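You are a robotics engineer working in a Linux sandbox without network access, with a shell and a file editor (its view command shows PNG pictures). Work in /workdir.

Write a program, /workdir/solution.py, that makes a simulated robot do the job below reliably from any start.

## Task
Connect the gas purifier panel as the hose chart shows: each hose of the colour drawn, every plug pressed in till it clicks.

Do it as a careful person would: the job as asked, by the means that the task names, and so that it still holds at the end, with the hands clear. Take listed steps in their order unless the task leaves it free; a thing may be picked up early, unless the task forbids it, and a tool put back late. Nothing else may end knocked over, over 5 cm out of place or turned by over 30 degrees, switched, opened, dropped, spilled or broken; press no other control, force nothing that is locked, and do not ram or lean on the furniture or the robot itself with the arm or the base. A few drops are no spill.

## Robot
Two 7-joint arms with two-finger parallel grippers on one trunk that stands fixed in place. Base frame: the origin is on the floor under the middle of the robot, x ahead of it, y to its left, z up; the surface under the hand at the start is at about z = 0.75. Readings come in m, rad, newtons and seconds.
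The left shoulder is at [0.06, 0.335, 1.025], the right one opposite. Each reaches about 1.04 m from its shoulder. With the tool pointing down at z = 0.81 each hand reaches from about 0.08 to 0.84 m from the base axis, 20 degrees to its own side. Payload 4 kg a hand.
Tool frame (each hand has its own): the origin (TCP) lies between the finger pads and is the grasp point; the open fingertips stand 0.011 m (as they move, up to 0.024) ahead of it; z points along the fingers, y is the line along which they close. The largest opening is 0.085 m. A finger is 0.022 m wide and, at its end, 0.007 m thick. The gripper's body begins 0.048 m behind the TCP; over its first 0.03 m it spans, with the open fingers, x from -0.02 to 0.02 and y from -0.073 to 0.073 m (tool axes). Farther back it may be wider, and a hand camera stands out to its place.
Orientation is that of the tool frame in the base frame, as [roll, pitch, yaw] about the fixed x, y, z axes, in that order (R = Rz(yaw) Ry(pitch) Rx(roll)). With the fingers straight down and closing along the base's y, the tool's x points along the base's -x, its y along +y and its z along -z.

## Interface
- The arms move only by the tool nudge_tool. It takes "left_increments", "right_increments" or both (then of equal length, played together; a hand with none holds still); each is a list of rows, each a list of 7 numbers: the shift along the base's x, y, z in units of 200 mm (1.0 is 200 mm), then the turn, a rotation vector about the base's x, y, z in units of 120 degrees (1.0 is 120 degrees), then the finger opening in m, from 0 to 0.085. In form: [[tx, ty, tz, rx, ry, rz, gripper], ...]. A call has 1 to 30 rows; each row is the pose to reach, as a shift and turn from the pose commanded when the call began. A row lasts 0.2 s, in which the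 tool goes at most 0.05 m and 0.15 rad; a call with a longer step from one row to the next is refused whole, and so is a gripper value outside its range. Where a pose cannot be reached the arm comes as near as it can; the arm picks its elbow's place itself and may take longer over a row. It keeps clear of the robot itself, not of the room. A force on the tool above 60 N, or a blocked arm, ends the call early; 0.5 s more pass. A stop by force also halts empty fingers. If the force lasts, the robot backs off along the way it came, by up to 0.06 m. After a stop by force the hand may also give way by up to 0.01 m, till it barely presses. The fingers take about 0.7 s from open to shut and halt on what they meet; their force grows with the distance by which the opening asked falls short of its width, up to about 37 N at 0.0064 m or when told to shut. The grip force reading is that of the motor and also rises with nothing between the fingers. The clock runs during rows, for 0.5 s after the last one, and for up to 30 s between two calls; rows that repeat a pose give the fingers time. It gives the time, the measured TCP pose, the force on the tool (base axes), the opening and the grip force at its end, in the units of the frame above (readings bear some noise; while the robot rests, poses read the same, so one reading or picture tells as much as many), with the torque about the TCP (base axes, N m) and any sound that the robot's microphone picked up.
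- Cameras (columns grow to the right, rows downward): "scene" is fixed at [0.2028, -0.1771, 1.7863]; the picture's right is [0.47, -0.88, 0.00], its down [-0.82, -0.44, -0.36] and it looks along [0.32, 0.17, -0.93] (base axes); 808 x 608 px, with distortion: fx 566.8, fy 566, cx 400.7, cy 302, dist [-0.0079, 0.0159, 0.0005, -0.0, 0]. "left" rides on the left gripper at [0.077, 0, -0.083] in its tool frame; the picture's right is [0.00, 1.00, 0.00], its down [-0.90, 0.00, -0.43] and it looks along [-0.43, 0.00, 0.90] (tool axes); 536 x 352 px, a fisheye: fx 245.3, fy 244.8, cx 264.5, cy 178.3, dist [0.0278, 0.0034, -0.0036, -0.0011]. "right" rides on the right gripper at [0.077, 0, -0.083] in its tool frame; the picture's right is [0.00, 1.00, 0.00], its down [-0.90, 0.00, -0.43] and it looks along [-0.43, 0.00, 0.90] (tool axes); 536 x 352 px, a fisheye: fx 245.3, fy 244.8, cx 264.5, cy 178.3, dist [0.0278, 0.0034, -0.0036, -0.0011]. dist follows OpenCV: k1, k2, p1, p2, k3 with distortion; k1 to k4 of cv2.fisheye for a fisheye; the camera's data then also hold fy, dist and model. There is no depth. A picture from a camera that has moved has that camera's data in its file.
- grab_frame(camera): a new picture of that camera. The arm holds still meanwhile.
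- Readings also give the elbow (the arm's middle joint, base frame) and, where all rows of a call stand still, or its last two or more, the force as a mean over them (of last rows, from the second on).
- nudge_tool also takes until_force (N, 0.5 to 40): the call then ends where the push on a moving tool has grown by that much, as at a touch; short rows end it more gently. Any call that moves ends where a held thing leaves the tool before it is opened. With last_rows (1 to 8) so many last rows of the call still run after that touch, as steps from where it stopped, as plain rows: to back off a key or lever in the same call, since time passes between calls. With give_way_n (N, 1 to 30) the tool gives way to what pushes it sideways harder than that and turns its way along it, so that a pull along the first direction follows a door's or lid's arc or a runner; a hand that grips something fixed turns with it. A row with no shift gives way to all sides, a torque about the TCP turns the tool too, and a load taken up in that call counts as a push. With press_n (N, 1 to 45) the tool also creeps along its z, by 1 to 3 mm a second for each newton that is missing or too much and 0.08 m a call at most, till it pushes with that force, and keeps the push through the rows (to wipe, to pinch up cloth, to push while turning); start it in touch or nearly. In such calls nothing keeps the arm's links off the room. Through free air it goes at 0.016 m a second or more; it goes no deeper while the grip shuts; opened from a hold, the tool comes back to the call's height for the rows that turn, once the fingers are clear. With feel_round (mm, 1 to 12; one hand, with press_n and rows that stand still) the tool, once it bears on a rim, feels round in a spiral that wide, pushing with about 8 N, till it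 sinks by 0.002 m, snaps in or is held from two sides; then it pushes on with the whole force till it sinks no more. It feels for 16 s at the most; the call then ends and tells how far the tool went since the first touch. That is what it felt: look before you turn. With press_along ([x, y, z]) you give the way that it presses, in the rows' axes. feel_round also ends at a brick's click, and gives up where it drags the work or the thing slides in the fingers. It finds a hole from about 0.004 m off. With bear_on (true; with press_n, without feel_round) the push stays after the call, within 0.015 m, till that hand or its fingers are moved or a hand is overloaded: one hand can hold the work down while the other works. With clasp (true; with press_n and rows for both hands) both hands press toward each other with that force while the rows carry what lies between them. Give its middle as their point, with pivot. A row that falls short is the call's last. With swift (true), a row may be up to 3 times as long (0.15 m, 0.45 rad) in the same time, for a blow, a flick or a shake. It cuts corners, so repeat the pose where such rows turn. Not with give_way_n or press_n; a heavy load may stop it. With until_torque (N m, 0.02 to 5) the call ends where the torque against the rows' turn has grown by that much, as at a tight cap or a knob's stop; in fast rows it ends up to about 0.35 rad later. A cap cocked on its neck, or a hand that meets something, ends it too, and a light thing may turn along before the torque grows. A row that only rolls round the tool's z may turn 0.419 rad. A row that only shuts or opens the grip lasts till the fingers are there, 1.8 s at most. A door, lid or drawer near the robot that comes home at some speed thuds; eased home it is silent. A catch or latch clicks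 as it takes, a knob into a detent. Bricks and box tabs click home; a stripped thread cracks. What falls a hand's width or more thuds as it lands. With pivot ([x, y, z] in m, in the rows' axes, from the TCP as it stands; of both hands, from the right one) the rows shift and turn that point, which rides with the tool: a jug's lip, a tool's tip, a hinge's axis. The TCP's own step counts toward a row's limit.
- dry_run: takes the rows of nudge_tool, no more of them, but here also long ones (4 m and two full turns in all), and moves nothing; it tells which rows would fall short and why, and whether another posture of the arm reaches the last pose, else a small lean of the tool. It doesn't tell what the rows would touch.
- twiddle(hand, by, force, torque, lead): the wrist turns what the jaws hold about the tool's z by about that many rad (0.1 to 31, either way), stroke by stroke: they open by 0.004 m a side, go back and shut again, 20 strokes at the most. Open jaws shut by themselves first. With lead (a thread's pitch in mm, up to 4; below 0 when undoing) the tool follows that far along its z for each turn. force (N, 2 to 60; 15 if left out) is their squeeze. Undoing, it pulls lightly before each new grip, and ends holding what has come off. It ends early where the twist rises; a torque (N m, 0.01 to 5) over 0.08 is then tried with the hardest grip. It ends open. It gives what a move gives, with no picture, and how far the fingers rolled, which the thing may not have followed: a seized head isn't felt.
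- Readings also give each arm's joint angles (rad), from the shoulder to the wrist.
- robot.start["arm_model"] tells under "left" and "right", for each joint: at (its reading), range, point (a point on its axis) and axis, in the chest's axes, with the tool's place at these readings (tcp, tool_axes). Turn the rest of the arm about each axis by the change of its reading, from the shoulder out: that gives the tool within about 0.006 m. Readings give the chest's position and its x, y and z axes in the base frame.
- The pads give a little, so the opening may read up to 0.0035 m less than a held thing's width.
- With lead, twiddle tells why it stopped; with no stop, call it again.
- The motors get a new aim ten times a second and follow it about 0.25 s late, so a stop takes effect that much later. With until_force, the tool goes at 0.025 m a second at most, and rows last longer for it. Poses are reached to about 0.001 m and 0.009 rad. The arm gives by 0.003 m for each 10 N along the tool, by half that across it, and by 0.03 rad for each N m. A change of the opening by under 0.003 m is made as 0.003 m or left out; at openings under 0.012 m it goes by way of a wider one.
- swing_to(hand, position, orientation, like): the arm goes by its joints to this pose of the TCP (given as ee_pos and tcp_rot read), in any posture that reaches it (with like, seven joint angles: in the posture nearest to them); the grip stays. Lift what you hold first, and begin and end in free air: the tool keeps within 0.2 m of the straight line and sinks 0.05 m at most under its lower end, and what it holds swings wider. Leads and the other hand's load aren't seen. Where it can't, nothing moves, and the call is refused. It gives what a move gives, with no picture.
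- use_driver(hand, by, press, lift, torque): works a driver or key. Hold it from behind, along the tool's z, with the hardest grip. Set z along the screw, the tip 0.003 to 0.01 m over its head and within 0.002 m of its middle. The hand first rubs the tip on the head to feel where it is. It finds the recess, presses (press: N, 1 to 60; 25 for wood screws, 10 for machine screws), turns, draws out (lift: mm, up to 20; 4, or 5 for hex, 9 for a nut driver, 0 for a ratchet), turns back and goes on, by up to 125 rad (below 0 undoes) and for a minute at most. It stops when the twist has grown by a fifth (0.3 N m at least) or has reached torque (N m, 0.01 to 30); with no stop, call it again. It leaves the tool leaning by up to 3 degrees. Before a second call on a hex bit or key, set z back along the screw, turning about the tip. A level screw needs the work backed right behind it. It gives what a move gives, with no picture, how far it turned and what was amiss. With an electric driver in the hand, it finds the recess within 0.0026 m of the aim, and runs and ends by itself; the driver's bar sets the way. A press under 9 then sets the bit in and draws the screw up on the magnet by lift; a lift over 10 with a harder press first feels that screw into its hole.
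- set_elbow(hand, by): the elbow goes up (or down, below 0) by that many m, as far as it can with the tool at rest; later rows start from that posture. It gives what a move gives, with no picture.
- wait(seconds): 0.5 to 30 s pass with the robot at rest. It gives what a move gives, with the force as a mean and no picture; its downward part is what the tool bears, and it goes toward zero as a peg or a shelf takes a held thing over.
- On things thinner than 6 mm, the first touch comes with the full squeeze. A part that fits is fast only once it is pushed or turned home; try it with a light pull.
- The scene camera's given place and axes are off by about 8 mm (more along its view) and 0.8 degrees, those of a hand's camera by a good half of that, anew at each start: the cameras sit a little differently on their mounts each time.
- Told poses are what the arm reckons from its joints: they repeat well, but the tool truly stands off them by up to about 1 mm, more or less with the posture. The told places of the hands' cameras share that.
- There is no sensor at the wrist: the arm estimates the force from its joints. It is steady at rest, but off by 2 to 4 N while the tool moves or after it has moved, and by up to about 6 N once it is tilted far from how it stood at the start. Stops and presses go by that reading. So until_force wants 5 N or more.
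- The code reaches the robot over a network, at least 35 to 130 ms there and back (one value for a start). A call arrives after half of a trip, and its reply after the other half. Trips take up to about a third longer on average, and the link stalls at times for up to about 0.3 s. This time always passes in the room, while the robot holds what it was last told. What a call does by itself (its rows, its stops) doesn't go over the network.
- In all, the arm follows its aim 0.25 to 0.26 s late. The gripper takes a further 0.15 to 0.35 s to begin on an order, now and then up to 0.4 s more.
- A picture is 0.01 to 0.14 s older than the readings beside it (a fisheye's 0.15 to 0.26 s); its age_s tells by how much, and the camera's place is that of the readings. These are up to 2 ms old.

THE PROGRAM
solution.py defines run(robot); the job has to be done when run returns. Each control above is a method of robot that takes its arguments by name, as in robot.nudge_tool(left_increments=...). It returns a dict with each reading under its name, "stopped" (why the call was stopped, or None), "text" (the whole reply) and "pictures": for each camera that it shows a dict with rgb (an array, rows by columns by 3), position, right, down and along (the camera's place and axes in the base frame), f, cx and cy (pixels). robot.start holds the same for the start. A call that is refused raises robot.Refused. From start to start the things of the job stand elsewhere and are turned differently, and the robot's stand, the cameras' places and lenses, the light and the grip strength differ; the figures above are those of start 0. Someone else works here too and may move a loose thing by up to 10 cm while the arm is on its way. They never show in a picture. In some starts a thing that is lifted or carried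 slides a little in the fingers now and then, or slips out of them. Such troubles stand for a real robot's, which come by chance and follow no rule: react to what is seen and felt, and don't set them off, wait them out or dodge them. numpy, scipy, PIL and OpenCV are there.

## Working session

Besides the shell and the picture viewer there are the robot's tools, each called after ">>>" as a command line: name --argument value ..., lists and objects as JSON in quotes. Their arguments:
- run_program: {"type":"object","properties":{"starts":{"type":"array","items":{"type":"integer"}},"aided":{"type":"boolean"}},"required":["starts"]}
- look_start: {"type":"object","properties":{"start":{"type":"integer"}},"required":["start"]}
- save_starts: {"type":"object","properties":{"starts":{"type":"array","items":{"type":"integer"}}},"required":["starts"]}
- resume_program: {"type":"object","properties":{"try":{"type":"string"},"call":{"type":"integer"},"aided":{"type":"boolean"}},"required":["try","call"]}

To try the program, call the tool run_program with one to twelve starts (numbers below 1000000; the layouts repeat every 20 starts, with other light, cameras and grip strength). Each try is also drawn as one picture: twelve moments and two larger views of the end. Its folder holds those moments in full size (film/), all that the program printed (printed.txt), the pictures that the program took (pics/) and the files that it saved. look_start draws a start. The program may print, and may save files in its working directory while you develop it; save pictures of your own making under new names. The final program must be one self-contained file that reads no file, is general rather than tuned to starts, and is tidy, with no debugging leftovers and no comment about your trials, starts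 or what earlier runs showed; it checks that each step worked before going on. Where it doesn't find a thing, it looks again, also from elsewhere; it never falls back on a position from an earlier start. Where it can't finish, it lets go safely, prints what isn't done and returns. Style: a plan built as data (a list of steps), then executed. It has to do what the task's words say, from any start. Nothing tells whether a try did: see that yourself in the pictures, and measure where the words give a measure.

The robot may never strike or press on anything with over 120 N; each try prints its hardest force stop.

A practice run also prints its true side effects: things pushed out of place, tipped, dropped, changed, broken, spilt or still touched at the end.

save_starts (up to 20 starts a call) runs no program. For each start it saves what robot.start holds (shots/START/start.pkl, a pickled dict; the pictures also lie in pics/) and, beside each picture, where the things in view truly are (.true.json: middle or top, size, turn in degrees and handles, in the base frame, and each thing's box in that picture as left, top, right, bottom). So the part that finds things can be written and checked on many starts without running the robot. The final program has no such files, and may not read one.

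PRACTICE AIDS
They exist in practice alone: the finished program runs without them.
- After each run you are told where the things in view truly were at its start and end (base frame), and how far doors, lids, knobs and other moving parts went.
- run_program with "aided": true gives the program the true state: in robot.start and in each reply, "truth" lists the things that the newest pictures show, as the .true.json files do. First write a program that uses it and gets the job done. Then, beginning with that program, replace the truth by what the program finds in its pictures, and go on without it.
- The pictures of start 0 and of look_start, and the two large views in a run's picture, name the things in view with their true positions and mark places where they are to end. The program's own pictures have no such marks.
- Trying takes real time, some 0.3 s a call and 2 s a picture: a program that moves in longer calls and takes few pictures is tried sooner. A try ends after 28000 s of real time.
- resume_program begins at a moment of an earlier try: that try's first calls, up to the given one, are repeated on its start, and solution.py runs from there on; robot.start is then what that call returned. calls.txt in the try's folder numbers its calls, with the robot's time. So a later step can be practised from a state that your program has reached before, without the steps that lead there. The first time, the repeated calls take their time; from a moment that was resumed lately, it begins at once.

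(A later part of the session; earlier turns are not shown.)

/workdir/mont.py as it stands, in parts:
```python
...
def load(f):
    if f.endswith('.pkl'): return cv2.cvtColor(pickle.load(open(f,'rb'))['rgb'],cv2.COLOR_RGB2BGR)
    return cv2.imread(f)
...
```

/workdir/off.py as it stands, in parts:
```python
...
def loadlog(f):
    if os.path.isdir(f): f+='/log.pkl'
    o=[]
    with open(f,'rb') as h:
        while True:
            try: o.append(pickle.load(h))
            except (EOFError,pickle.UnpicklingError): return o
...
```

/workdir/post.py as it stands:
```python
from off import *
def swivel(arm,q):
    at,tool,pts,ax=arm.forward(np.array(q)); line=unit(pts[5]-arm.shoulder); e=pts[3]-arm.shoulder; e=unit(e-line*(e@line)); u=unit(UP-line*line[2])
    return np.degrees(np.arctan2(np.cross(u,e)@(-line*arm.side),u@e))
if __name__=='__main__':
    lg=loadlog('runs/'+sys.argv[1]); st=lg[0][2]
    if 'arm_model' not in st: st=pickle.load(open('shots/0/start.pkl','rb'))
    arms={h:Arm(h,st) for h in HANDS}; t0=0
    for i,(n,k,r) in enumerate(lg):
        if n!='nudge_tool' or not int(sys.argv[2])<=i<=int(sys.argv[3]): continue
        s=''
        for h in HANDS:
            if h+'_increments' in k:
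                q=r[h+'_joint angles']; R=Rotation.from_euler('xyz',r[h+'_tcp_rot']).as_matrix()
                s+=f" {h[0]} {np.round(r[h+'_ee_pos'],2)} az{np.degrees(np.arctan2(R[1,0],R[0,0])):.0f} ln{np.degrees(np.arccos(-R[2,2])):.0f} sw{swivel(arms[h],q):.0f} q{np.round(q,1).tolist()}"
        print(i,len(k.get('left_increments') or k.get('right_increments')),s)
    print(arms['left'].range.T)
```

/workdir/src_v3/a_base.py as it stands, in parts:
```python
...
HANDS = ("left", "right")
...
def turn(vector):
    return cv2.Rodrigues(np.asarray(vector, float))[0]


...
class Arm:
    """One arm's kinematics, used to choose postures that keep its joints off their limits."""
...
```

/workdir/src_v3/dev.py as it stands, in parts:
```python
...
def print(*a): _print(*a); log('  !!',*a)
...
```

```bash
cd /workdir && python3 post.py 023_start3 385 440 | cut -c1-220; grep -n -E '!!|== check|====|\[4[0-3][0-9] ' runs/023_start3/trace.txt | awk -F: '$1>0' | sed -n '/\[400 /,/\[425 /p' | cut -c1-330
```

```text
386 1  r [ 0.62 -0.24  0.83] az-106 ln43 sw91 q[-0.8, 1.5, -1.6, 1.6, -2.0, -1.0, 0.7]
387 5  r [ 0.62 -0.24  0.82] az-106 ln45 sw92 q[-0.9, 1.6, -1.6, 1.6, -2.0, -1.0, 0.7]
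388 5  r [ 0.62 -0.24  0.82] az-105 ln50 sw96 q[-0.9, 1.7, -1.6, 1.6, -2.1, -0.9, 0.8]
389 5  r [ 0.62 -0.23  0.82] az-105 ln41 sw89 q[-0.8, 1.5, -1.6, 1.6, -2.0, -1.0, 0.7]
390 1  r [ 0.62 -0.23  0.82] az-105 ln41 sw89 q[-0.8, 1.5, -1.6, 1.6, -2.0, -1.0, 0.7]
391 6  r [ 0.6  -0.29  0.87] az-106 ln39 sw90 q[-0.9, 1.4, -1.6, 1.6, -2.1, -1.1, 0.7]
392 2  r [ 0.6  -0.29  0.89] az-105 ln41 sw92 q[-0.9, 1.5, -1.7, 1.6, -2.2, -1.1, 0.7]
393 3  r [ 0.54 -0.33  0.98] az-105 ln41 sw93 q[-1.1, 1.3, -1.8, 1.6, -2.3, -1.3, 0.7]
394 13  l [0.56 0.24 0.87] az157 ln0 sw56 q[-0.4, 1.0, -1.2, 1.5, -2.2, -1.3, -0.5] r [ 0.44 -0.29  1.02] az-150 ln20 sw51 q[-1.2, 0.6, -1.8, 2.0, -2.4, -1.0, -0.3]
396 4  l [0.56 0.24 0.81] az157 ln0 sw55 q[-0.4, 1.1, -1.2, 1.6, -2.1, -1.2, -0.6]
397 8  l [0.56 0.24 0.78] az157 ln0 sw54 q[-0.4, 1.1, -1.1, 1.6, -2.1, -1.1, -0.6]
398 1  l [0.56 0.24 0.78] az157 ln0 sw54 q[-0.4, 1.1, -1.1, 1.6, -2.1, -1.1, -0.6]
399 16  l [0.43 0.24 1.18] az130 ln25 sw71 q[-1.1, 0.7, -2.1, 1.6, -2.5, -1.5, -0.0]
400 12  l [ 0.36 -0.02  1.17] az170 ln28 sw-22 q[-1.2, -0.2, -2.0, 1.4, -3.0, -1.2, -0.7] r [ 0.56 -0.07  0.98] az-88 ln40 sw86 q[-0.5, 1.2, -1.7, 1.5, -2.3, -1.2, 0.6]
404 7  r [ 0.41 -0.16  0.96] az-103 ln38 sw81 q[-0.9, 1.2, -1.8, 2.1, -2.3, -0.9, 0.3]
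405 4  r [ 0.42 -0.09  0.95] az-104 ln38 sw73 q[-0.7, 1.1, -1.7, 2.0, -2.2, -0.8, 0.1]
407 5  r [ 0.43 -0.05  0.95] az-104 ln37 sw70 q[-0.6, 1.0, -1.6, 1.9, -2.2, -0.8, 0.1]
410 1  r [ 0.43 -0.05  0.95] az-104 ln37 sw70 q[-0.6, 1.0, -1.6, 1.9, -2.2, -0.8, 0.1]
414 9  l [0.39 0.01 1.09] az140 ln30 sw-5 q[-1.9, -0.0, -2.6, 1.8, -3.1, -0.8, -0.1] r [ 0.42 -0.07  1.06] az-110 ln32 sw65 q[-0.7, 0.8, -1.8, 1.8, -2.4, -1.0, -0.0]
415 6  l [0.39 0.01 1.09] az140 ln29 sw-5 q[-1.9, -0.0, -2.6, 1.8, -3.1, -0.8, -0.1] r [ 0.42 -0.07  1.08] az-111 ln31 sw64 q[-0.7, 0.8, -1.8, 1.8, -2.4, -1.1, -0.0]
416 5  l [0.39 0.02 1.08] az135 ln30 sw-5 q[-1.9, -0.0, -2.6, 1.9, -3.1, -0.7, -0.0] r [ 0.42 -0.07  1.09] az-112 ln30 sw63 q[-0.7, 0.7, -1.9, 1.8, -2.5, -1.1, -0.0]
417 6  l [0.39 0.02 1.08] az135 ln30 sw-5 q[-1.9, -0.0, -2.6, 1.9, -3.1, -0.7, -0.0] r [ 0.42 -0.08  1.1 ] az-112 ln30 sw62 q[-0.7, 0.7, -1.9, 1.7, -2.5, -1.1, -0.0]
418 5  l [0.39 0.02 1.08] az134 ln30 sw-5 q[-1.9, -0.0, -2.6, 1.9, -3.1, -0.7, -0.0] r [ 0.42 -0.08  1.11] az-113 ln30 sw62 q[-0.7, 0.7, -1.9, 1.7, -2.5, -1.1, -0.0]
419 5  l [0.39 0.02 1.08] az134 ln30 sw-5 q[-1.9, -0.0, -2.6, 1.9, -3.1, -0.7, 0.0] r [ 0.42 -0.08  1.12] az-113 ln29 sw61 q[-0.7, 0.7, -1.9, 1.7, -2.5, -1.2, -0.0]
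420 4  l [0.39 0.02 1.08] az134 ln30 sw-5 q[-1.9, -0.0, -2.6, 1.9, -3.1, -0.7, 0.0] r [ 0.41 -0.08  1.12] az-114 ln29 sw61 q[-0.7, 0.7, -1.9, 1.7, -2.5, -1.2, -0.0]
421 5  l [0.39 0.02 1.08] az134 ln30 sw-5 q[-1.9, -0.0, -2.6, 1.9, -3.1, -0.7, 0.0] r [ 0.41 -0.08  1.13] az-114 ln29 sw60 q[-0.7, 0.7, -1.9, 1.7, -2.5, -1.2, -0.0]
422 4  l [0.39 0.02 1.08] az134 ln30 sw-5 q[-1.9, -0.0, -2.6, 1.9, -3.1, -0.7, 0.0] r [ 0.41 -0.08  1.13] az-114 ln29 sw61 q[-0.7, 0.7, -1.9, 1.7, -2.5, -1.2, -0.0]
423 5  l [0.39 0.02 1.07] az130 ln31 sw-5 q[-1.9, -0.0, -2.6, 1.9, -3.1, -0.7, 0.1] r [ 0.41 -0.08  1.14] az-115 ln28 sw60 q[-0.7, 0.7, -1.9, 1.7, -2.5, -1.2, -0.0]
424 4  l [0.39 0.02 1.07] az129 ln31 sw-5 q[-1.9, -0.0, -2.6, 1.9, -3.1, -0.7, 0.1] r [ 0.41 -0.08  1.14] az-115 ln28 sw60 q[-0.7, 0.7, -1.9, 1.6, -2.5, -1.2, -0.0]
425 5  l [0.39 0.02 1.07] az129 ln31 sw-5 q[-1.9, -0.0, -2.6, 1.9, -3.1, -0.7, 0.1] r [ 0.41 -0.08  1.14] az-115 ln28 sw60 q[-0.7, 0.7, -1.9, 1.6, -2.5, -1.2, -0.0]
426 4  l [0.39 0.02 1.07] az129 ln31 sw-5 q[-1.9, -0.0, -2.6, 1.9, -3.1, -0.7, 0.1] r [ 0.41 -0.08  1.14] az-115 ln28 sw59 q[-0.7, 0.6, -1.9, 1.6, -2.5, -1.2, -0.0]
427 5  l [0.39 0.02 1.07] az129 ln31 sw-5 q[-1.9, -0.0, -2.6, 1.9, -3.1, -0.7, 0.1] r [ 0.41 -0.08  1.14] az-115 ln28 sw59 q[-0.7, 0.6, -1.9, 1.6, -2.5, -1.2, -0.0]
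428 4  l [0.39 0.02 1.07] az129 ln31 sw-5 q[-1.9, -0.0, -2.6, 1.9, -3.1, -0.7, 0.1] r [ 0.41 -0.08  1.14] az-115 ln28 sw60 q[-0.7, 0.6, -1.9, 1.6, -2.5, -1.2, -0.0]
429 5  l [0.39 0.02 1.07] az129 ln31 sw-5 q[-1.9, -0.0, -2.6, 1.9, -3.1, -0.7, 0.1] r [ 0.41 -0.08  1.14] az-115 ln28 sw60 q[-0.7, 0.6, -1.9, 1.6, -2.5, -1.2, -0.0]
430 4  l [0.39 0.02 1.07] az129 ln31 sw-5 q[-1.9, -0.0, -2.6, 1.9, -3.1, -0.7, 0.1] r [ 0.41 -0.08  1.14] az-115 ln28 sw60 q[-0.7, 0.6, -1.9, 1.6, -2.5, -1.2, -0.0]
431 5  l [0.39 0.02 1.07] az129 ln31 sw-5 q[-1.9, -0.0, -2.6, 1.9, -3.1, -0.7, 0.1] r [ 0.41 -0.08  1.14] az-115 ln28 sw60 q[-0.7, 0.6, -1.9, 1.6, -2.5, -1.2, -0.0]
432 4  l [0.39 0.02 1.07] az129 ln31 sw-5 q[-1.9, -0.0, -2.6, 1.9, -3.1, -0.7, 0.1] r [ 0.41 -0.08  1.14] az-115 ln28 sw60 q[-0.7, 0.6, -1.9, 1.6, -2.5, -1.2, -0.0]
433 5  l [0.39 0.02 1.07] az128 ln31 sw-5 q[-2.0, -0.0, -2.7, 1.9, -3.1, -0.7, 0.1] r [ 0.41 -0.08  1.14] az-115 ln28 sw60 q[-0.7, 0.6, -1.9, 1.6, -2.5, -1.2, -0.0]
434 6  l [0.4  0.02 1.07] az127 ln30 sw-5 q[-2.0, -0.0, -2.7, 1.9, -3.1, -0.7, 0.1] r [ 0.42 -0.09  1.14] az-110 ln27 sw63 q[-0.7, 0.7, -1.9, 1.6, -2.5, -1.3, 0.0]
435 7  l [0.39 0.02 1.07] az127 ln30 sw-5 q[-2.0, -0.0, -2.7, 1.9, -3.1, -0.7, 0.1] r [ 0.42 -0.09  1.14] az-107 ln26 sw65 q[-0.7, 0.7, -1.9, 1.6, -2.5, -1.3, 0.1]
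436 18  l [0.39 0.02 1.06] az126 ln30 sw-5 q[-2.1, -0.0, -2.8, 1.9, -3.1, -0.7, 0.1] r [ 0.42 -0.1   1.13] az-106 ln25 sw65 q[-0.7, 0.7, -1.9, 1.6, -2.5, -1.3, 0.1]
437 18  l [0.39 0.02 1.06] az126 ln30 sw-5 q[-2.1, -0.0, -2.8, 1.9, -3.1, -0.7, 0.1] r [ 0.42 -0.1   1.11] az-105 ln25 sw66 q[-0.7, 0.8, -1.9, 1.7, -2.5, -1.3, 0.1]
438 1  l [0.39 0.02 1.06] az126 ln30 sw-5 q[-2.1, -0.0, -2.8, 1.9, -3.1, -0.7, 0.1]
439 1  r [ 0.42 -0.1   1.11] az-105 ln25 sw66 q[-0.7, 0.7, -1.9, 1.6, -2.5, -1.3, 0.1]
440 4  l [0.4  0.03 1.06] az129 ln30 sw-5 q[-2.1, -0.0, -2.8, 1.9, -3.1, -0.7, 0.1]
[[-3.0543 -2.1991 -3.0543  0.0349 -3.0543 -2.042  -3.0543]
 [ 3.0543  2.1991  3.0543  2.5307  3.0543  2.042   3.0543]]
586:      [400 nudge_tool t=676.2 real=1022(+4.3) l:[0.358, -0.018, 1.174] w=0.0147 F=[-0.1, -1.9, 0.7] r:[0.56, -0.074, 0.98] w=0.0504 F=[0.9, 1.4, -0.6]  ]
587:      [401 wait t=682.3 real=1027(+4.9)  ]
588:      [402 grab_frame t= real=1028(+0.7) left ]
589:      [403 grab_frame t= real=1029(+0.7) right ]
591:      [404 nudge_tool t=685.4 real=1031(+2.1) r:[0.412, -0.162, 0.955] w=0.0504 F=[1.5, 2.0, -1.4]  ]
592:      [405 nudge_tool t=686.8 real=1032(+1.1) r:[0.425, -0.09, 0.952] w=0.0504 F=[0.9, 2.0, -2.4]  ]
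593:      [406 grab_frame t= real=1033(+0.7) right ]
595:      [407 nudge_tool t=688.7 real=1034(+1.3) r:[0.435, -0.046, 0.95] w=0.0504 F=[0.4, 0.4, -1.6]  ]
596:      [408 grab_frame t= real=1035(+0.7) right ]
597:      [409 grab_frame t= real=1036(+0.6) left ]
599:      [410 nudge_tool t=690.3 real=1037(+1.0) r:[0.435, -0.046, 0.95] w=0.0147 F=[0.3, 0.5, -1.4]  ]
601:      [411 grab_frame t= real=1037(+0.8) right ]
602:      [412 grab_frame t= real=1038(+0.7) left ]
604:      [413 grab_frame t= real=1039(+0.7) right ]
606:== checkpoint 413 step 8 {'left': 'askew', 'right': 'along'} 12 [[-1.2, -0.2, -2.0, 1.4, -3.0, -1.2, -0.7], [-0.6, 1.0, -1.6, 1.9, -2.2, -0.8, 0.1]]
607:      [414 nudge_tool t=694.1 real=1043(+4.5) l:[0.389, 0.012, 1.094] w=0.0147 F=[-0.7, -1.3, -0.2] r:[0.422, -0.067, 1.058] w=0.0147 F=[2.5, 0.5, -2.5] ['left hand out of reach, approached as far as the arm can: row 5 (row 5: joint 5 at its end (1 is at the shoulder); short by 0.026 m and 0.14 rad)'] ]
608:      [415 nudge_tool t=694.9 real=1045(+1.4) l:[0.39, 0.013, 1.093] w=0.0147 F=[1.8, -1.1, -1.1] r:[0.421, -0.071, 1.076] w=0.0147 F=[2.0, 1.0, -2.3] ['left hand out of reach, approached as far as the arm can: row 1 (row 1: joint 5 at its end (1 is at the shoulder); short by 0.023 m and 0.122 rad)'] ]
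609:  !! HYDROGEN to CARBON IN: a hand did not get to its place (out of reach)
610:== checkpoint 415 step 8 {'left': 'askew', 'right': 'along'} 12 [[-1.9, -0.0, -2.6, 1.8, -3.1, -0.8, -0.1], [-0.7, 0.8, -1.8, 1.8, -2.4, -1.1, -0.0]]
611:      [416 nudge_tool t=695.8 real=1046(+1.2) l:[0.392, 0.016, 1.084] w=0.0147 F=[-0.3, -2.0, -0.9] r:[0.419, -0.073, 1.09] w=0.0147 F=[1.5, 1.4, -2.3] ['left hand out of reach, approached as far as the arm can: row 1 (row 1: joint 5 at its end (1 is at the shoulder); short by 0.013 m and 0.087 rad)'] ]
612:      [417 nudge_tool t=696.6 real=1047(+1.3) l:[0.393, 0.017, 1.083] w=0.0147 F=[0.5, -2.6, -1.1] r:[0.417, -0.075, 1.101] w=0.0147 F=[1.4, 1.4, -2.1] ['left hand out of reach, approached as far as the arm can: row 1 (row 1: joint 5 at its end (1 is at the shoulder); short by 0.02 m and 0.105 rad)'] ]
613:  !! HYDROGEN to CARBON IN: a hand did not get to its place (out of reach)
614:== checkpoint 417 step 8 {'left': 'askew', 'right': 'along'} 12 [[-1.9, -0.0, -2.6, 1.9, -3.1, -0.7, -0.0], [-0.7, 0.7, -1.9, 1.7, -2.5, -1.1, -0.0]]
615:      [418 nudge_tool t=697.5 real=1048(+1.3) l:[0.393, 0.017, 1.082] w=0.0147 F=[0.4, -2.8, 0.0] r:[0.416, -0.078, 1.11] w=0.0147 F=[0.8, 0.9, -2.3] ['left hand out of reach, approached as far as the arm can: row 1 (row 1: joint 5 at its end (1 is at the shoulder); short by 0.02 m and 0.105 rad)'] ]
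616:      [419 nudge_tool t=698.4 real=1050(+1.2) l:[0.394, 0.018, 1.081] w=0.0147 F=[0.2, -3.4, -0.2] r:[0.415, -0.079, 1.118] w=0.0147 F=[0.3, 1.8, -2.5] ['left hand out of reach, approached as far as the arm can: row 1 (row 1: joint 3, 5 at its end (1 is at the shoulder); short by 0.025 m and 0.14 rad)'] ]
617:  !! HYDROGEN to CARBON IN: a hand did not get to its place (out of reach)
618:== checkpoint 419 step 8 {'left': 'askew', 'right': 'along'} 12 [[-1.9, -0.0, -2.6, 1.9, -3.1, -0.7, 0.0], [-0.7, 0.7, -1.9, 1.7, -2.5, -1.2, -0.0]]
619:      [420 nudge_tool t=699.2 real=1051(+1.0) l:[0.394, 0.018, 1.081] w=0.0147 F=[0.5, -2.5, 0.1] r:[0.415, -0.081, 1.125] w=0.0147 F=[0.1, 1.4, -3.2] ['left hand out of reach, approached as far as the arm can: row 1 (row 1: joint 5 at its end (1 is at the shoulder); short by 0.026 m and 0.14 rad)'] ]
620:      [421 nudge_tool t=700.0 real=1052(+1.0) l:[0.392, 0.019, 1.081] w=0.0147 F=[-0.1, -1.5, 0.3] r:[0.414, -0.082, 1.13] w=0.0147 F=[0.0, 1.2, -2.6] ['left hand out of reach, approached as far as the arm can: row 1 (row 1: joint 3, 5 at its end (1 is at the shoulder); short by 0.025 m and 0.14 rad)'] ]
621:  !! HYDROGEN to CARBON IN: a hand did not get to its place (out of reach)
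622:== checkpoint 421 step 8 {'left': 'askew', 'right': 'along'} 12 [[-1.9, -0.0, -2.6, 1.9, -3.1, -0.7, 0.0], [-0.7, 0.7, -1.9, 1.7, -2.5, -1.2, -0.0]]
623:      [422 nudge_tool t=700.9 real=1053(+1.0) l:[0.392, 0.019, 1.08] w=0.0147 F=[0.3, -2.4, -0.4] r:[0.414, -0.083, 1.134] w=0.0147 F=[-0.1, 1.0, -2.5] ['left hand out of reach, approached as far as the arm can: row 1 (row 1: joint 3, 5 at its end (1 is at the shoulder); short by 0.025 m and 0.14 rad)'] ]
624:      [423 nudge_tool t=702.4 real=1054(+1.8) l:[0.394, 0.021, 1.072] w=0.0147 F=[0.8, -1.9, -0.4] r:[0.414, -0.083, 1.137] w=0.0147 F=[-0.3, 0.7, -1.8] ['left hand out of reach, approached as far as the arm can: row 1 (row 1: joint 5 at its end (1 is at the shoulder); short by 0.018 m and 0.105 rad)'] ]
625:  !! HYDROGEN to CARBON IN: a hand did not get to its place (out of reach)
626:== checkpoint 423 step 8 {'left': 'askew', 'right': 'along'} 12 [[-1.9, -0.0, -2.6, 1.9, -3.1, -0.7, 0.1], [-0.7, 0.7, -1.9, 1.7, -2.5, -1.2, -0.0]]
627:      [424 nudge_tool t=703.4 real=1055(+1.0) l:[0.395, 0.022, 1.071] w=0.0147 F=[1.3, -1.4, 0.1] r:[0.413, -0.084, 1.138] w=0.0147 F=[-0.2, 1.6, -1.7] ['left hand out of reach, approached as far as the arm can: row 1 (row 1: joint 5 at its end (1 is at the shoulder); short by 0.023 m and 0.122 rad)'] ]
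628:      [425 nudge_tool t=704.3 real=1057(+1.1) l:[0.395, 0.022, 1.07] w=0.0147 F=[0.7, -2.8, 0.1] r:[0.413, -0.084, 1.14] w=0.0147 F=[0.0, 0.9, -1.6] ['left hand out of reach, approached as far as the arm can: row 1 (row 1: joint 3, 5 at its end (1 is at the shoulder); short by 0.022 m and 0.122 rad)'] ]
```

```bash
cd /workdir && cat > short.py <<'E'
"""list calls that fell short / were stopped, with the commanded goal"""
from post import *
import glob,re
for pat in sys.argv[1:]:
  for d in sorted(glob.glob(f'runs/{pat}*')):
    try: lg=loadlog(d)
    except Exception as e: continue
    st=lg[0][2]
    if 'arm_model' not in st: st=pickle.load(open('shots/0/start.pkl','rb'))
    arms={h:Arm(h,st) for h in HANDS}; last=st; prev=-9; cnt=0
    for i,(n,k,r) in enumerate(lg):
        if n=='nudge_tool':
            m=re.findall(r'(left|right) hand out of reach[^\n]*?\((?:row \d+: )([^(;]*)[^\n]*?(short by [\d.]+ m and [\d.]+ rad|$)',r['text'])
            if m or 'meet' in r['text']:
                cnt=cnt+1 if i-prev<3 else 0; prev=i
                if cnt<2:
                  for h,why,sh in m:
                    row=np.array(k[h+'_increments'][-1]); R=turn(row[3:6]*np.radians(120))@Rotation.from_euler('xyz',last[h+'_tcp_rot']).as_matrix()
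                    print(d[5:],i,h[0],why.strip(),sh[9:],'goal',np.round(last[h+'_ee_pos']+row[:3]*0.2,2),f'az{np.degrees(np.arctan2(R[1,0],R[0,0])):.0f} ln{np.degrees(np.arccos(-R[2,2])):.0f} sw{swivel(arms[h],r[h+"_joint angles"]):.0f} w{r[h+"_width"]:.3f}')
        if 't' in r: last=r
E
python3 short.py 022 023 | cut -c1-170
```

```text
022_start0 210 l joint 4 at its end 0.005 m and 0.035 rad goal [0.75 0.24 0.87] az-154 ln0 sw72 w0.051
022_start0 501 l joint 4 at its end 0.006 m and 0.035 rad goal [0.28 0.08 0.92] az99 ln84 sw45 w0.051
022_start0 502 l joint 4 at its end 0.019 m and 0.122 rad goal [0.28 0.08 0.92] az99 ln84 sw44 w0.051
022_start0 597 r joint 4 at its end 0.033 m and 0.122 rad goal [ 0.37 -0.09  0.91] az-91 ln54 sw67 w0.050
022_start0 598 r joint 4 at its end 0.033 m and 0.122 rad goal [ 0.37 -0.09  0.91] az-91 ln54 sw60 w0.050
022_start0 604 r joint 4 at its end 0.032 m and 0.105 rad goal [ 0.37 -0.09  0.91] az-93 ln54 sw58 w0.050
022_start0 606 r joint 4 at its end 0.032 m and 0.105 rad goal [ 0.37 -0.09  0.91] az-93 ln54 sw61 w0.050
022_start0 612 r joint 4 at its end 0.033 m and 0.122 rad goal [ 0.37 -0.09  0.91] az-91 ln55 sw60 w0.050
022_start0 614 r joint 4 at its end 0.033 m and 0.122 rad goal [ 0.37 -0.09  0.91] az-91 ln55 sw61 w0.050
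022_start0 620 r joint 4 at its end 0.032 m and 0.122 rad goal [ 0.37 -0.09  0.91] az-92 ln54 sw57 w0.050
022_start0 622 r joint 4 at its end 0.032 m and 0.122 rad goal [ 0.37 -0.09  0.91] az-92 ln54 sw60 w0.050
022_start0 628 r joint 4 at its end 0.032 m and 0.122 rad goal [ 0.37 -0.09  0.91] az-92 ln54 sw60 w0.050
022_start0 630 r joint 4 at its end 0.033 m and 0.122 rad goal [ 0.37 -0.09  0.91] az-92 ln54 sw61 w0.050
022_start0 636 r joint 4 at its end 0.033 m and 0.122 rad goal [ 0.37 -0.09  0.91] az-92 ln53 sw58 w0.050
022_start0 638 r joint 4 at its end 0.033 m and 0.122 rad goal [ 0.37 -0.09  0.91] az-92 ln53 sw60 w0.050
022_start0 644 r joint 4 at its end 0.033 m and 0.122 rad goal [ 0.37 -0.09  0.91] az-92 ln54 sw59 w0.050
022_start0 646 r joint 4 at its end 0.033 m and 0.122 rad goal [ 0.37 -0.09  0.91] az-92 ln54 sw62 w0.050
022_start0 652 r joint 4 at its end 0.034 m and 0.122 rad goal [ 0.37 -0.09  0.91] az-92 ln54 sw64 w0.050
022_start0 654 r joint 4 at its end 0.034 m and 0.122 rad goal [ 0.37 -0.09  0.91] az-92 ln54 sw61 w0.050
022_start6 76 r joint 4 at its end 0.007 m and 0.017 rad goal [ 0.33 -0.12  0.92] az-110 ln37 sw36 w0.050
022_start6 78 r joint 4 at its end 0.007 m and 0.017 rad goal [ 0.33 -0.12  0.92] az-110 ln37 sw74 w0.050
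022_start6 84 r joint 4 at its end 0.008 m and 0.017 rad goal [ 0.33 -0.12  0.92] az-109 ln37 sw34 w0.050
022_start6 86 r joint 4 at its end 0.008 m and 0.035 rad goal [ 0.33 -0.12  0.92] az-109 ln37 sw74 w0.050
022_start6 92 r joint 4 at its end 0.007 m and 0.017 rad goal [ 0.33 -0.12  0.92] az-110 ln37 sw35 w0.050
022_start6 94 r joint 4 at its end 0.006 m and 0.017 rad goal [ 0.33 -0.12  0.92] az-110 ln37 sw69 w0.050
022_start6 100 r joint 4 at its end 0.007 m and 0.017 rad goal [ 0.33 -0.12  0.92] az-110 ln36 sw33 w0.050
022_start6 102 r joint 4 at its end 0.007 m and 0.017 rad goal [ 0.33 -0.12  0.92] az-110 ln36 sw73 w0.050
022_start6 108 r joint 4 at its end 0.008 m and 0.017 rad goal [ 0.33 -0.12  0.92] az-109 ln36 sw32 w0.050
022_start6 110 r joint 4 at its end 0.009 m and 0.017 rad goal [ 0.33 -0.12  0.92] az-109 ln36 sw75 w0.050
022_start6 116 r joint 4 at its end 0.005 m and 0.017 rad goal [ 0.33 -0.12  0.92] az-110 ln36 sw33 w0.050
022_start6 122 r joint 4 at its end 0.007 m and 0.0 rad goal [ 0.33 -0.12  0.91] az-114 ln39 sw44 w0.050
022_start6 130 r joint 4 at its end 0.011 m and 0.035 rad goal [ 0.33 -0.12  0.91] az-112 ln39 sw29 w0.050
022_start6 132 r joint 4 at its end 0.011 m and 0.035 rad goal [ 0.33 -0.12  0.91] az-112 ln39 sw44 w0.050
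022_start6 138 r joint 4 at its end 0.004 m and 0.017 rad goal [ 0.33 -0.12  0.92] az-109 ln36 sw17 w0.050
022_start6 144 r joint 4 at its end 0.016 m and 0.0 rad goal [ 0.33 -0.12  0.91] az-114 ln39 sw20 w0.050
022_start6 146 r joint 4, 5 at its end 0.009 m and 0.0 rad goal [ 0.33 -0.12  0.91] az-114 ln39 sw30 w0.050
022_start6 556 l joint 4 at its end 0.02 m and 0.07 rad goal [0.32 0.12 0.9 ] az97 ln46 sw49 w0.050
022_start6 558 l joint 4 at its end 0.029 m and 0.087 rad goal [0.32 0.12 0.9 ] az97 ln46 sw72 w0.050
022_start6 564 l joint 4 at its end 0.018 m and 0.052 rad goal [0.31 0.12 0.9 ] az99 ln43 sw68 w0.050
022_start6 565 l joint 4 at its end 0.029 m and 0.087 rad goal [0.31 0.12 0.9 ] az99 ln43 sw68 w0.050
022_start6 571 l joint 4 at its end 0.018 m and 0.052 rad goal [0.31 0.12 0.9 ] az99 ln43 sw65 w0.050
022_start6 572 l joint 4 at its end 0.028 m and 0.087 rad goal [0.31 0.12 0.9 ] az99 ln43 sw48 w0.050
022_start6 580 l joint 4 at its end 0.008 m and 0.035 rad goal [0.31 0.11 0.9 ] az92 ln48 sw48 w0.050
022_start6 582 l joint 4 at its end 0.037 m and 0.14 rad goal [0.31 0.11 0.9 ] az92 ln48 sw72 w0.050
022_start6 590 l joint 4 at its end 0.007 m and 0.017 rad goal [0.31 0.11 0.9 ] az93 ln48 sw62 w0.050
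022_start6 591 l joint 4 at its end 0.036 m and 0.122 rad goal [0.31 0.11 0.9 ] az93 ln48 sw48 w0.050
022_start6 599 l joint 4 at its end 0.008 m and 0.035 rad goal [0.31 0.11 0.9 ] az92 ln48 sw44 w0.050
022_start6 601 l joint 4 at its end 0.038 m and 0.14 rad goal [0.31 0.11 0.9 ] az92 ln48 sw74 w0.050
022_start6 609 l joint 4 at its end 0.007 m and 0.017 rad goal [0.31 0.11 0.9 ] az93 ln48 sw72 w0.050
022_start6 610 l joint 4 at its end 0.037 m and 0.122 rad goal [0.31 0.11 0.9 ] az93 ln48 sw72 w0.050
022_start6 616 l joint 4 at its end 0.025 m and 0.087 rad goal [0.31 0.12 0.9 ] az96 ln45 sw68 w0.050
022_start6 617 l joint 4 at its end 0.032 m and 0.105 rad goal [0.31 0.12 0.9 ] az96 ln45 sw68 w0.050
022_start6 641 r joint 4 at its end 0.01 m and 0.035 rad goal [ 0.33 -0.13  0.89] az-63 ln71 sw108 w0.050
022_start6 642 r joint 4 at its end 0.023 m and 0.105 rad goal [ 0.33 -0.13  0.89] az-63 ln71 sw108 w0.050
022_start6 650 r joint 4 at its end 0.011 m and 0.052 rad goal [ 0.34 -0.13  0.89] az-62 ln72 sw77 w0.050
022_start6 651 r joint 4 at its end 0.023 m and 0.105 rad goal [ 0.34 -0.13  0.89] az-62 ln72 sw71 w0.050
022_start6 657 r joint 4 at its end 0.016 m and 0.035 rad goal [ 0.31 -0.13  0.92] az-102 ln51 sw50 w0.050
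022_start6 659 r joint 4 at its end 0.028 m and 0.07 rad goal [ 0.31 -0.13  0.92] az-102 ln51 sw74 w0.050
022_start6 665 r joint 4 at its end 0.014 m and 0.035 rad goal [ 0.3  -0.13  0.93] az-102 ln49 sw55 w0.050
022_start6 667 r joint 4 at its end 0.027 m and 0.07 rad goal [ 0.3  -0.13  0.93] az-102 ln49 sw73 w0.050
022_start6 675 r joint 4 at its end 0.009 m and 0.035 rad goal [ 0.34 -0.13  0.89] az-62 ln72 sw99 w0.050
022_start6 676 r joint 4 at its end 0.023 m and 0.105 rad goal [ 0.34 -0.13  0.89] az-62 ln72 sw99 w0.050
022_start6 684 r joint 4 at its end 0.011 m and 0.052 rad goal [ 0.34 -0.13  0.89] az-62 ln71 sw74 w0.050
022_start6 685 r joint 4 at its end 0.023 m and 0.105 rad goal [ 0.34 -0.13  0.89] az-62 ln71 sw74 w0.050
022_start6 693 r joint 4 at its end 0.035 m and 0.14 rad goal [ 0.32 -0.11  0.87] az-75 ln76 sw81 w0.050
022_start6 694 r joint 4 at its end 0.034 m and 0.122 rad goal [ 0.32 -0.11  0.87] az-75 ln76 sw82 w0.050
022_start6 700 r joint 4 at its end 0.014 m and 0.035 rad goal [ 0.3  -0.13  0.93] az-101 ln49 sw46 w0.050
022_start6 702 r joint 4 at its end 0.027 m and 0.07 rad goal [ 0.3  -0.13  0.93] az-101 ln49 sw75 w0.050
022_start6 733 r the arm would meet the other arm 0.013 m and 0.07 rad goal [ 0.34 -0.09  1.  ] az-115 ln8 sw58 w0.050
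022_start6 734 r the arm would meet the other arm 0.013 m and 0.07 rad goal [ 0.34 -0.09  1.  ] az-115 ln8 sw58 w0.050
022_start6 749 r the arm would meet the other arm 0.014 m and 0.07 rad goal [ 0.36 -0.01  0.92] az-114 ln12 sw69 w0.050
022_start6 750 r the arm would meet the other arm 0.013 m and 0.07 rad goal [ 0.36 -0.01  0.92] az-114 ln12 sw69 w0.050
022_start6 764 r the arm would meet the other arm 0.003 m and 0.017 rad goal [ 0.34 -0.09  1.  ] az-115 ln8 sw77 w0.050
022_start6 765 r the arm would meet the other arm 0.038 m and 0.017 rad goal [ 0.36 -0.04  0.95] az-115 ln8 sw77 w0.050
022_start6 777 r the arm would meet the other arm 0.015 m and 0.087 rad goal [ 0.33 -0.08  1.  ] az-116 ln12 sw77 w0.050
022_start6 778 r the arm would meet the other arm 0.018 m and 0.087 rad goal [ 0.33 -0.08  1.  ] az-116 ln12 sw77 w0.050
022_start6 791 r the arm would meet the other arm 0.018 m and 0.105 rad goal [ 0.34 -0.09  1.  ] az-115 ln9 sw80 w0.050
022_start6 792 r the arm would meet the other arm 0.02 m and 0.122 rad goal [ 0.34 -0.09  1.  ] az-115 ln9 sw80 w0.050
022_start6 806 r the arm would meet the other arm 0.016 m and 0.122 rad goal [ 0.37 -0.    0.92] az-115 ln4 sw42 w0.050
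022_start6 807 r the arm would meet the other arm 0.015 m and 0.122 rad goal [ 0.37 -0.    0.92] az-115 ln4 sw42 w0.050
022_start6 822 r the arm would meet the other arm 0.016 m and 0.122 rad goal [ 0.37 -0.01  0.92] az-114 ln10 sw42 w0.050
022_start6 823 r the arm would meet the other arm 0.017 m and 0.122 rad goal [ 0.37 -0.01  0.92] az-114 ln10 sw42 w0.050
022_start7 28 l joint 4 at its end 0.008 m and 0.017 rad goal [0.33 0.1  0.91] az112 ln38 sw19 w0.050
022_start7 30 l joint 4 at its end 0.007 m and 0.017 rad goal [0.33 0.1  0.91] az112 ln38 sw20 w0.050
022_start7 251 r joint 4 at its end 0.005 m and 0.017 rad goal [ 0.32 -0.14  0.93] az-112 ln38 sw38 w0.050
022_start7 253 r joint 4 at its end 0.006 m and 0.017 rad goal [ 0.32 -0.14  0.93] az-112 ln38 sw73 w0.050
022_start7 259 r joint 4 at its end 0.01 m and 0.017 rad goal [ 0.32 -0.14  0.93] az-112 ln38 sw39 w0.050
022_start7 261 r joint 4 at its end 0.01 m and 0.035 rad goal [ 0.32 -0.14  0.93] az-112 ln38 sw76 w0.050
022_start7 267 r joint 4 at its end 0.01 m and 0.017 rad goal [ 0.32 -0.14  0.93] az-113 ln39 sw41 w0.050
022_start7 269 r joint 4 at its end 0.01 m and 0.035 rad goal [ 0.32 -0.14  0.93] az-113 ln39 sw75 w0.050
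022_start7 275 r joint 4 at its end 0.007 m and 0.017 rad goal [ 0.32 -0.14  0.93] az-113 ln38 sw39 w0.050
022_start7 277 r joint 4 at its end 0.007 m and 0.017 rad goal [ 0.32 -0.14  0.93] az-113 ln38 sw74 w0.050
022_start7 283 r joint 4 at its end 0.004 m and 0.017 rad goal [ 0.32 -0.14  0.93] az-113 ln38 sw37 w0.050
022_start7 318 l joint 4 at its end 0.007 m and 0.0 rad goal [0.39 0.16 0.89] az141 ln37 sw74 w0.033
022_start7 319 l joint 4 at its end 0.01 m and 0.0 rad goal [0.39 0.16 0.89] az141 ln37 sw72 w0.033
022_start7 331 l joint 4 at its end 0.029 m and 0.087 rad goal [0.31 0.11 0.89] az93 ln52 sw89 w0.050
022_start7 332 l joint 4 at its end 0.034 m and 0.105 rad goal [0.31 0.11 0.89] az93 ln52 sw89 w0.050
022_start7 338 l joint 4 at its end 0.028 m and 0.087 rad goal [0.31 0.11 0.89] az95 ln51 sw83 w0.050
022_start7 339 l joint 4 at its end 0.034 m and 0.105 rad goal [0.31 0.11 0.89] az95 ln51 sw83 w0.050
022_start7 345 l joint 4 at its end 0.03 m and 0.087 rad goal [0.31 0.11 0.89] az93 ln53 sw90 w0.050
022_start7 346 l joint 4 at its end 0.034 m and 0.105 rad goal [0.31 0.11 0.89] az93 ln53 sw90 w0.050
022_start7 352 l joint 4 at its end 0.029 m and 0.087 rad goal [0.31 0.11 0.89] az94 ln52 sw75 w0.050
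022_start7 353 l joint 4 at its end 0.034 m and 0.105 rad goal [0.31 0.11 0.89] az94 ln52 sw59 w0.050
022_start7 359 l joint 4 at its end 0.027 m and 0.087 rad goal [0.31 0.11 0.89] az94 ln52 sw55 w0.050
022_start7 361 l joint 4 at its end 0.033 m and 0.105 rad goal [0.31 0.11 0.89] az94 ln52 sw58 w0.050
022_start7 367 l joint 4 at its end 0.028 m and 0.087 rad goal [0.31 0.11 0.89] az94 ln52 sw54 w0.050
022_start7 369 l joint 4 at its end 0.034 m and 0.105 rad goal [0.31 0.11 0.89] az94 ln52 sw58 w0.050
022_start7 375 l joint 4 at its end 0.029 m and 0.087 rad goal [0.31 0.11 0.89] az93 ln52 sw54 w0.050
022_start7 377 l joint 4 at its end 0.034 m and 0.105 rad goal [0.31 0.11 0.89] az93 ln52 sw58 w0.050
022_start7 383 l joint 4 at its end 0.028 m and 0.087 rad goal [0.31 0.11 0.89] az94 ln52 sw55 w0.050
022_start7 385 l joint 4 at its end 0.034 m and 0.105 rad goal [0.31 0.11 0.89] az94 ln52 sw58 w0.050
022_start7 413 r joint 4 at its end 0.008 m and 0.017 rad goal [ 0.33 -0.13  0.91] az-113 ln39 sw48 w0.050
022_start7 415 r joint 4 at its end 0.008 m and 0.017 rad goal [ 0.33 -0.13  0.91] az-113 ln39 sw75 w0.050
022_start7 421 r joint 4 at its end 0.008 m and 0.017 rad goal [ 0.33 -0.13  0.91] az-115 ln40 sw49 w0.050
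022_start7 423 r joint 4 at its end 0.009 m and 0.017 rad goal [ 0.33 -0.13  0.91] az-115 ln40 sw74 w0.050
022_start7 429 r joint 4 at its end 0.008 m and 0.017 rad goal [ 0.33 -0.13  0.91] az-115 ln40 sw52 w0.050
022_start7 431 r joint 4 at its end 0.008 m and 0.017 rad goal [ 0.33 -0.13  0.91] az-115 ln40 sw73 w0.050
022_start7 437 r joint 4 at its end 0.008 m and 0.017 rad goal [ 0.33 -0.13  0.91] az-113 ln39 sw49 w0.050
022_start7 439 r joint 4 at its end 0.009 m and 0.017 rad goal [ 0.33 -0.13  0.91] az-113 ln39 sw72 w0.050
022_start7 445 r joint 4 at its end 0.009 m and 0.017 rad goal [ 0.33 -0.13  0.91] az-114 ln40 sw52 w0.050
022_start7 447 r joint 4 at its end 0.009 m and 0.035 rad goal [ 0.33 -0.13  0.91] az-114 ln40 sw72 w0.050
022_start7 453 r joint 4 at its end 0.007 m and 0.017 rad goal [ 0.33 -0.13  0.91] az-114 ln39 sw48 w0.050
022_start7 455 r joint 4 at its end 0.007 m and 0.017 rad goal [ 0.33 -0.13  0.91] az-114 ln39 sw74 w0.050
022_start7 461 r joint 4 at its end 0.008 m and 0.017 rad goal [ 0.33 -0.13  0.91] az-114 ln40 sw50 w0.050
022_start7 463 r joint 4 at its end 0.008 m and 0.017 rad goal [ 0.33 -0.13  0.91] az-114 ln40 sw73 w0.050
022_start7 483 l the arm would meet the other arm 0.012 m and 0.0 rad goal [ 0.4  -0.04  0.93] az115 ln4 sw-58 w0.050
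022_start7 485 l the arm would meet the other arm 0.014 m and 0.0 rad goal [ 0.4  -0.04  0.93] az115 ln4 sw-62 w0.050
022_start7 541 l joint 1, 7 at its end 0.009 m and 0.087 rad goal [0.47 0.1  0.98] az180 ln0 sw5 w0.085
022_start7 543 l joint 1, 7 at its end 0.012 m and 0.122 rad goal [0.47 0.1  0.98] az180 ln0 sw5 w0.085
023_start14 271 l joint 4 at its end 0.0 m and 0.017 rad goal [0.47 0.17 0.82] az138 ln50 sw88 w0.015
023_start14 343 r joint 4 at its end 0.018 m and 0.0 rad goal [ 0.42 -0.18  0.89] az-140 ln43 sw79 w0.028
023_start14 344 r joint 4 at its end 0.009 m and 0.0 rad goal [ 0.42 -0.18  0.89] az-140 ln43 sw76 w0.028
023_start3 414 l joint 5 at its end 0.026 m and 0.14 rad goal [0.43 0.05 0.99] az105 ln30 sw-5 w0.015
023_start3 415 l joint 5 at its end 0.023 m and 0.122 rad goal [0.43 0.05 0.99] az105 ln30 sw-5 w0.015
023_start3 440 l joint 5 at its end 0.023 m and 0.07 rad goal [0.44 0.15 1.02] az150 ln20 sw-5 w0.050
023_start3 441 l joint 3, 5 at its end 0.022 m and 0.07 rad goal [0.44 0.15 1.02] az150 ln20 sw-5 w0.050
023_start6 292 r joint 4 at its end 0.001 m and 0.017 rad goal [ 0.47 -0.18  0.82] az-141 ln50 sw92 w0.015
023_start7 243 l joint 4 at its end 0.0 m and 0.0 rad goal [0.44 0.12 0.83] az142 ln40 sw77 w0.015
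023_start7 245 l joint 4 at its end 0.014 m and 0.0 rad goal [0.39 0.16 0.89] az141 ln41 sw77 w0.028
023_start7 300 r joint 4 at its end 0.0 m and 0.0 rad goal [ 0.44 -0.19  0.83] az-139 ln41 sw80 w0.015
023_start7 302 r joint 4 at its end 0.013 m and 0.0 rad goal [ 0.4  -0.23  0.89] az-138 ln41 sw80 w0.028
023_start7 376 l the arm would meet the other arm 0.014 m and 0.052 rad goal [ 0.42 -0.05  0.96] az94 ln28 sw64 w0.050
023_start7 377 l the arm would meet the other arm 0.015 m and 0.07 rad goal [ 0.42 -0.05  0.96] az94 ln28 sw64 w0.050
023_start7 414 l the arm would meet the other arm 0.018 m and 0.122 rad goal [ 0.42 -0.04  0.96] az93 ln29 sw47 w0.050
023_start7 415 l the arm would meet the other arm 0.017 m and 0.122 rad goal [ 0.42 -0.04  0.96] az93 ln29 sw47 w0.050
```

```bash
cd /workdir && grep -E '!!|## hanging |====' runs/023_start7/trace.txt | tail -32 | cut -c1-150
```

```text
  !! HYDROGEN to CARBON IN: a hand did not get to its place (out of reach)
  ## hanging [0.46, -0.012, 0.938] tilt 34.6 [0.93, 0.95]  ERR [-2.3, -2.2, -3.3] ang 34.1 truetilt 35
  !! HYDROGEN to CARBON IN: the red plug hangs aslant
  ## hanging [0.458, -0.03, 0.941] tilt 36.5 [0.95, 1.0]  ERR [-1.0, -0.3, -2.0] ang 49.4 truetilt 36
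  !! HYDROGEN to CARBON IN: the red plug hangs aslant
  ## hanging [0.459, -0.03, 0.941] tilt 36.3 [0.93, 1.0]  ERR [-0.8, -0.3, -2.0] ang 48.9 truetilt 36
  !! HYDROGEN to CARBON IN: the red plug hangs aslant
  ## hanging [0.431, -0.046, 0.941] tilt 28.0 [0.81, 1.0]  ERR [-0.4, 0.3, -1.9] ang 43.4 truetilt 36
  !! HYDROGEN to CARBON IN: the red plug hangs aslant
  ## hanging [0.46, -0.013, 0.937] tilt 35.4 [0.98, 0.94]  ERR [-2.9, -2.0, -4.4] ang 29.8 truetilt 35
  !! HYDROGEN to CARBON IN: the red plug hangs aslant
  ## hanging [0.458, -0.03, 0.94] tilt 36.3 [0.93, 1.0]  ERR [-0.1, -0.2, -2.2] ang 48.9 truetilt 36
  !! HYDROGEN to CARBON IN: the red plug hangs aslant
  ## hanging [0.457, -0.033, 0.941] tilt 34.9 [0.98, 1.0]  ERR [-0.5, -0.3, -1.2] ang 48.0 truetilt 36
  !! HYDROGEN to CARBON IN: the red plug hangs aslant
  ## hanging [0.433, -0.045, 0.942] tilt 12.1 [0.64, 0.94]  ERR [0.5, 2.8, -1.3] ang 36.5 truetilt 36
  !! HYDROGEN to CARBON IN: a hand did not get to its place (out of reach)
==== step 9 inspect []
==== step 10 connect ['brown', 'OXYGEN OUT', 'CARRIER']
==== step 11 connect ['brown', 'OXYGEN IN', 'MOISTURE OUT']
==== step 12 connect ['brown', 'HELIUM', 'MOISTURE IN']
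==== step 13 connect ['blue', 'AIR', 'DUST IN']
==== step 14 connect ['blue', 'DUST OUT', 'FLAME']
==== step 15 connect ['red', 'CARBON OUT', 'FUEL']
==== step 16 connect ['red', 'HYDROGEN', 'CARBON IN']
  !! HYDROGEN to CARBON IN: a plug slipped out of the fingers
  ## hanging [0.435, -0.018, 0.93] tilt 34.4 [0.88, 1.0]  ERR [-1.6, -0.7, -2.7] ang 45.2 truetilt 35
  ## hanging [0.413, 0.0, 0.916] tilt 21.8 [1.0, 1.0]  ERR [-6.6, 1.5, -2.2] ang 36.0 truetilt 33
  !! HYDROGEN to CARBON IN: the red plug does not hang still
  ## hanging [0.432, -0.0, 0.916] tilt 36.0 [0.93, 1.0]  ERR [-2.0, -0.3, -2.0] ang 42.7 truetilt 38
==== step 17 inspect []
==== step 18 park []
```

```bash
cd /workdir && cat pv.py; sed -n '/==== step 8/,/==== step 9/p' runs/023_start7/trace.txt | grep -E 'grab_frame|!!|## (lying|held|hanging2)|== way' | cut -c1-110 | awk '{printf "%s | ", ($0 ~ /grab_frame/) ? $1 $(NF-1) : substr($0,1,70)}' | cut -c1-2200
```

```text
from off import *
def pic(run,i):
    lg=LG.setdefault(run,None) or loadlog('runs/'+run); LG[run]=lg
    n,k,r=lg[i]; return r['pictures'][k['camera']]['rgb']
LG={}
if __name__=='__main__':
    ims=[]
    for a in sys.argv[2:]:
        run,idx=a.split(':')
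        ims+=[np.clip(pic(run,int(i))*1.25,0,255) for i in idx.split(',')]
    tile(ims,int(sys.argv[1]))
[359right |   ## lying [0.674, -0.166, 0.757] tilt 90.0 [0.88]  ERR [3.0, 0.9, 0.4 | [366right | [367left |   !! HYDROGEN to CARBON IN: the red plug hangs aslant | [370right | [371left | [375left |   ## hanging2 [0.432, -0.047, 0.941] tilt 33.2 [1.0, 0.98, 0.98]  ERR  |   !! HYDROGEN to CARBON IN: a hand did not get to its place (out of re | [381right | [382left |   !! HYDROGEN to CARBON IN: the red plug hangs aslant | [385right | [386left |   !! HYDROGEN to CARBON IN: the red plug hangs aslant | [389right | [390left |   !! HYDROGEN to CARBON IN: the red plug hangs aslant | [393right | [394left |   !! HYDROGEN to CARBON IN: the red plug hangs aslant | [397right | [398left |   !! HYDROGEN to CARBON IN: the red plug hangs aslant | [401right | [402left |   !! HYDROGEN to CARBON IN: the red plug hangs aslant | [405right | [406left |   !! HYDROGEN to CARBON IN: the red plug hangs aslant | [409right | [410left | [413left |   ## hanging2 [0.432, -0.047, 0.94] tilt 32.1 [1.0, 1.0, 0.98]  ERR [- |   !! HYDROGEN to CARBON IN: a hand did not get to its place (out of re | == way 2 | 
```

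```bash
cd /workdir && python3 pv.py 3 023_start7:359,366,367,370,371,375,393,394,413
```

```text
(no output)
```

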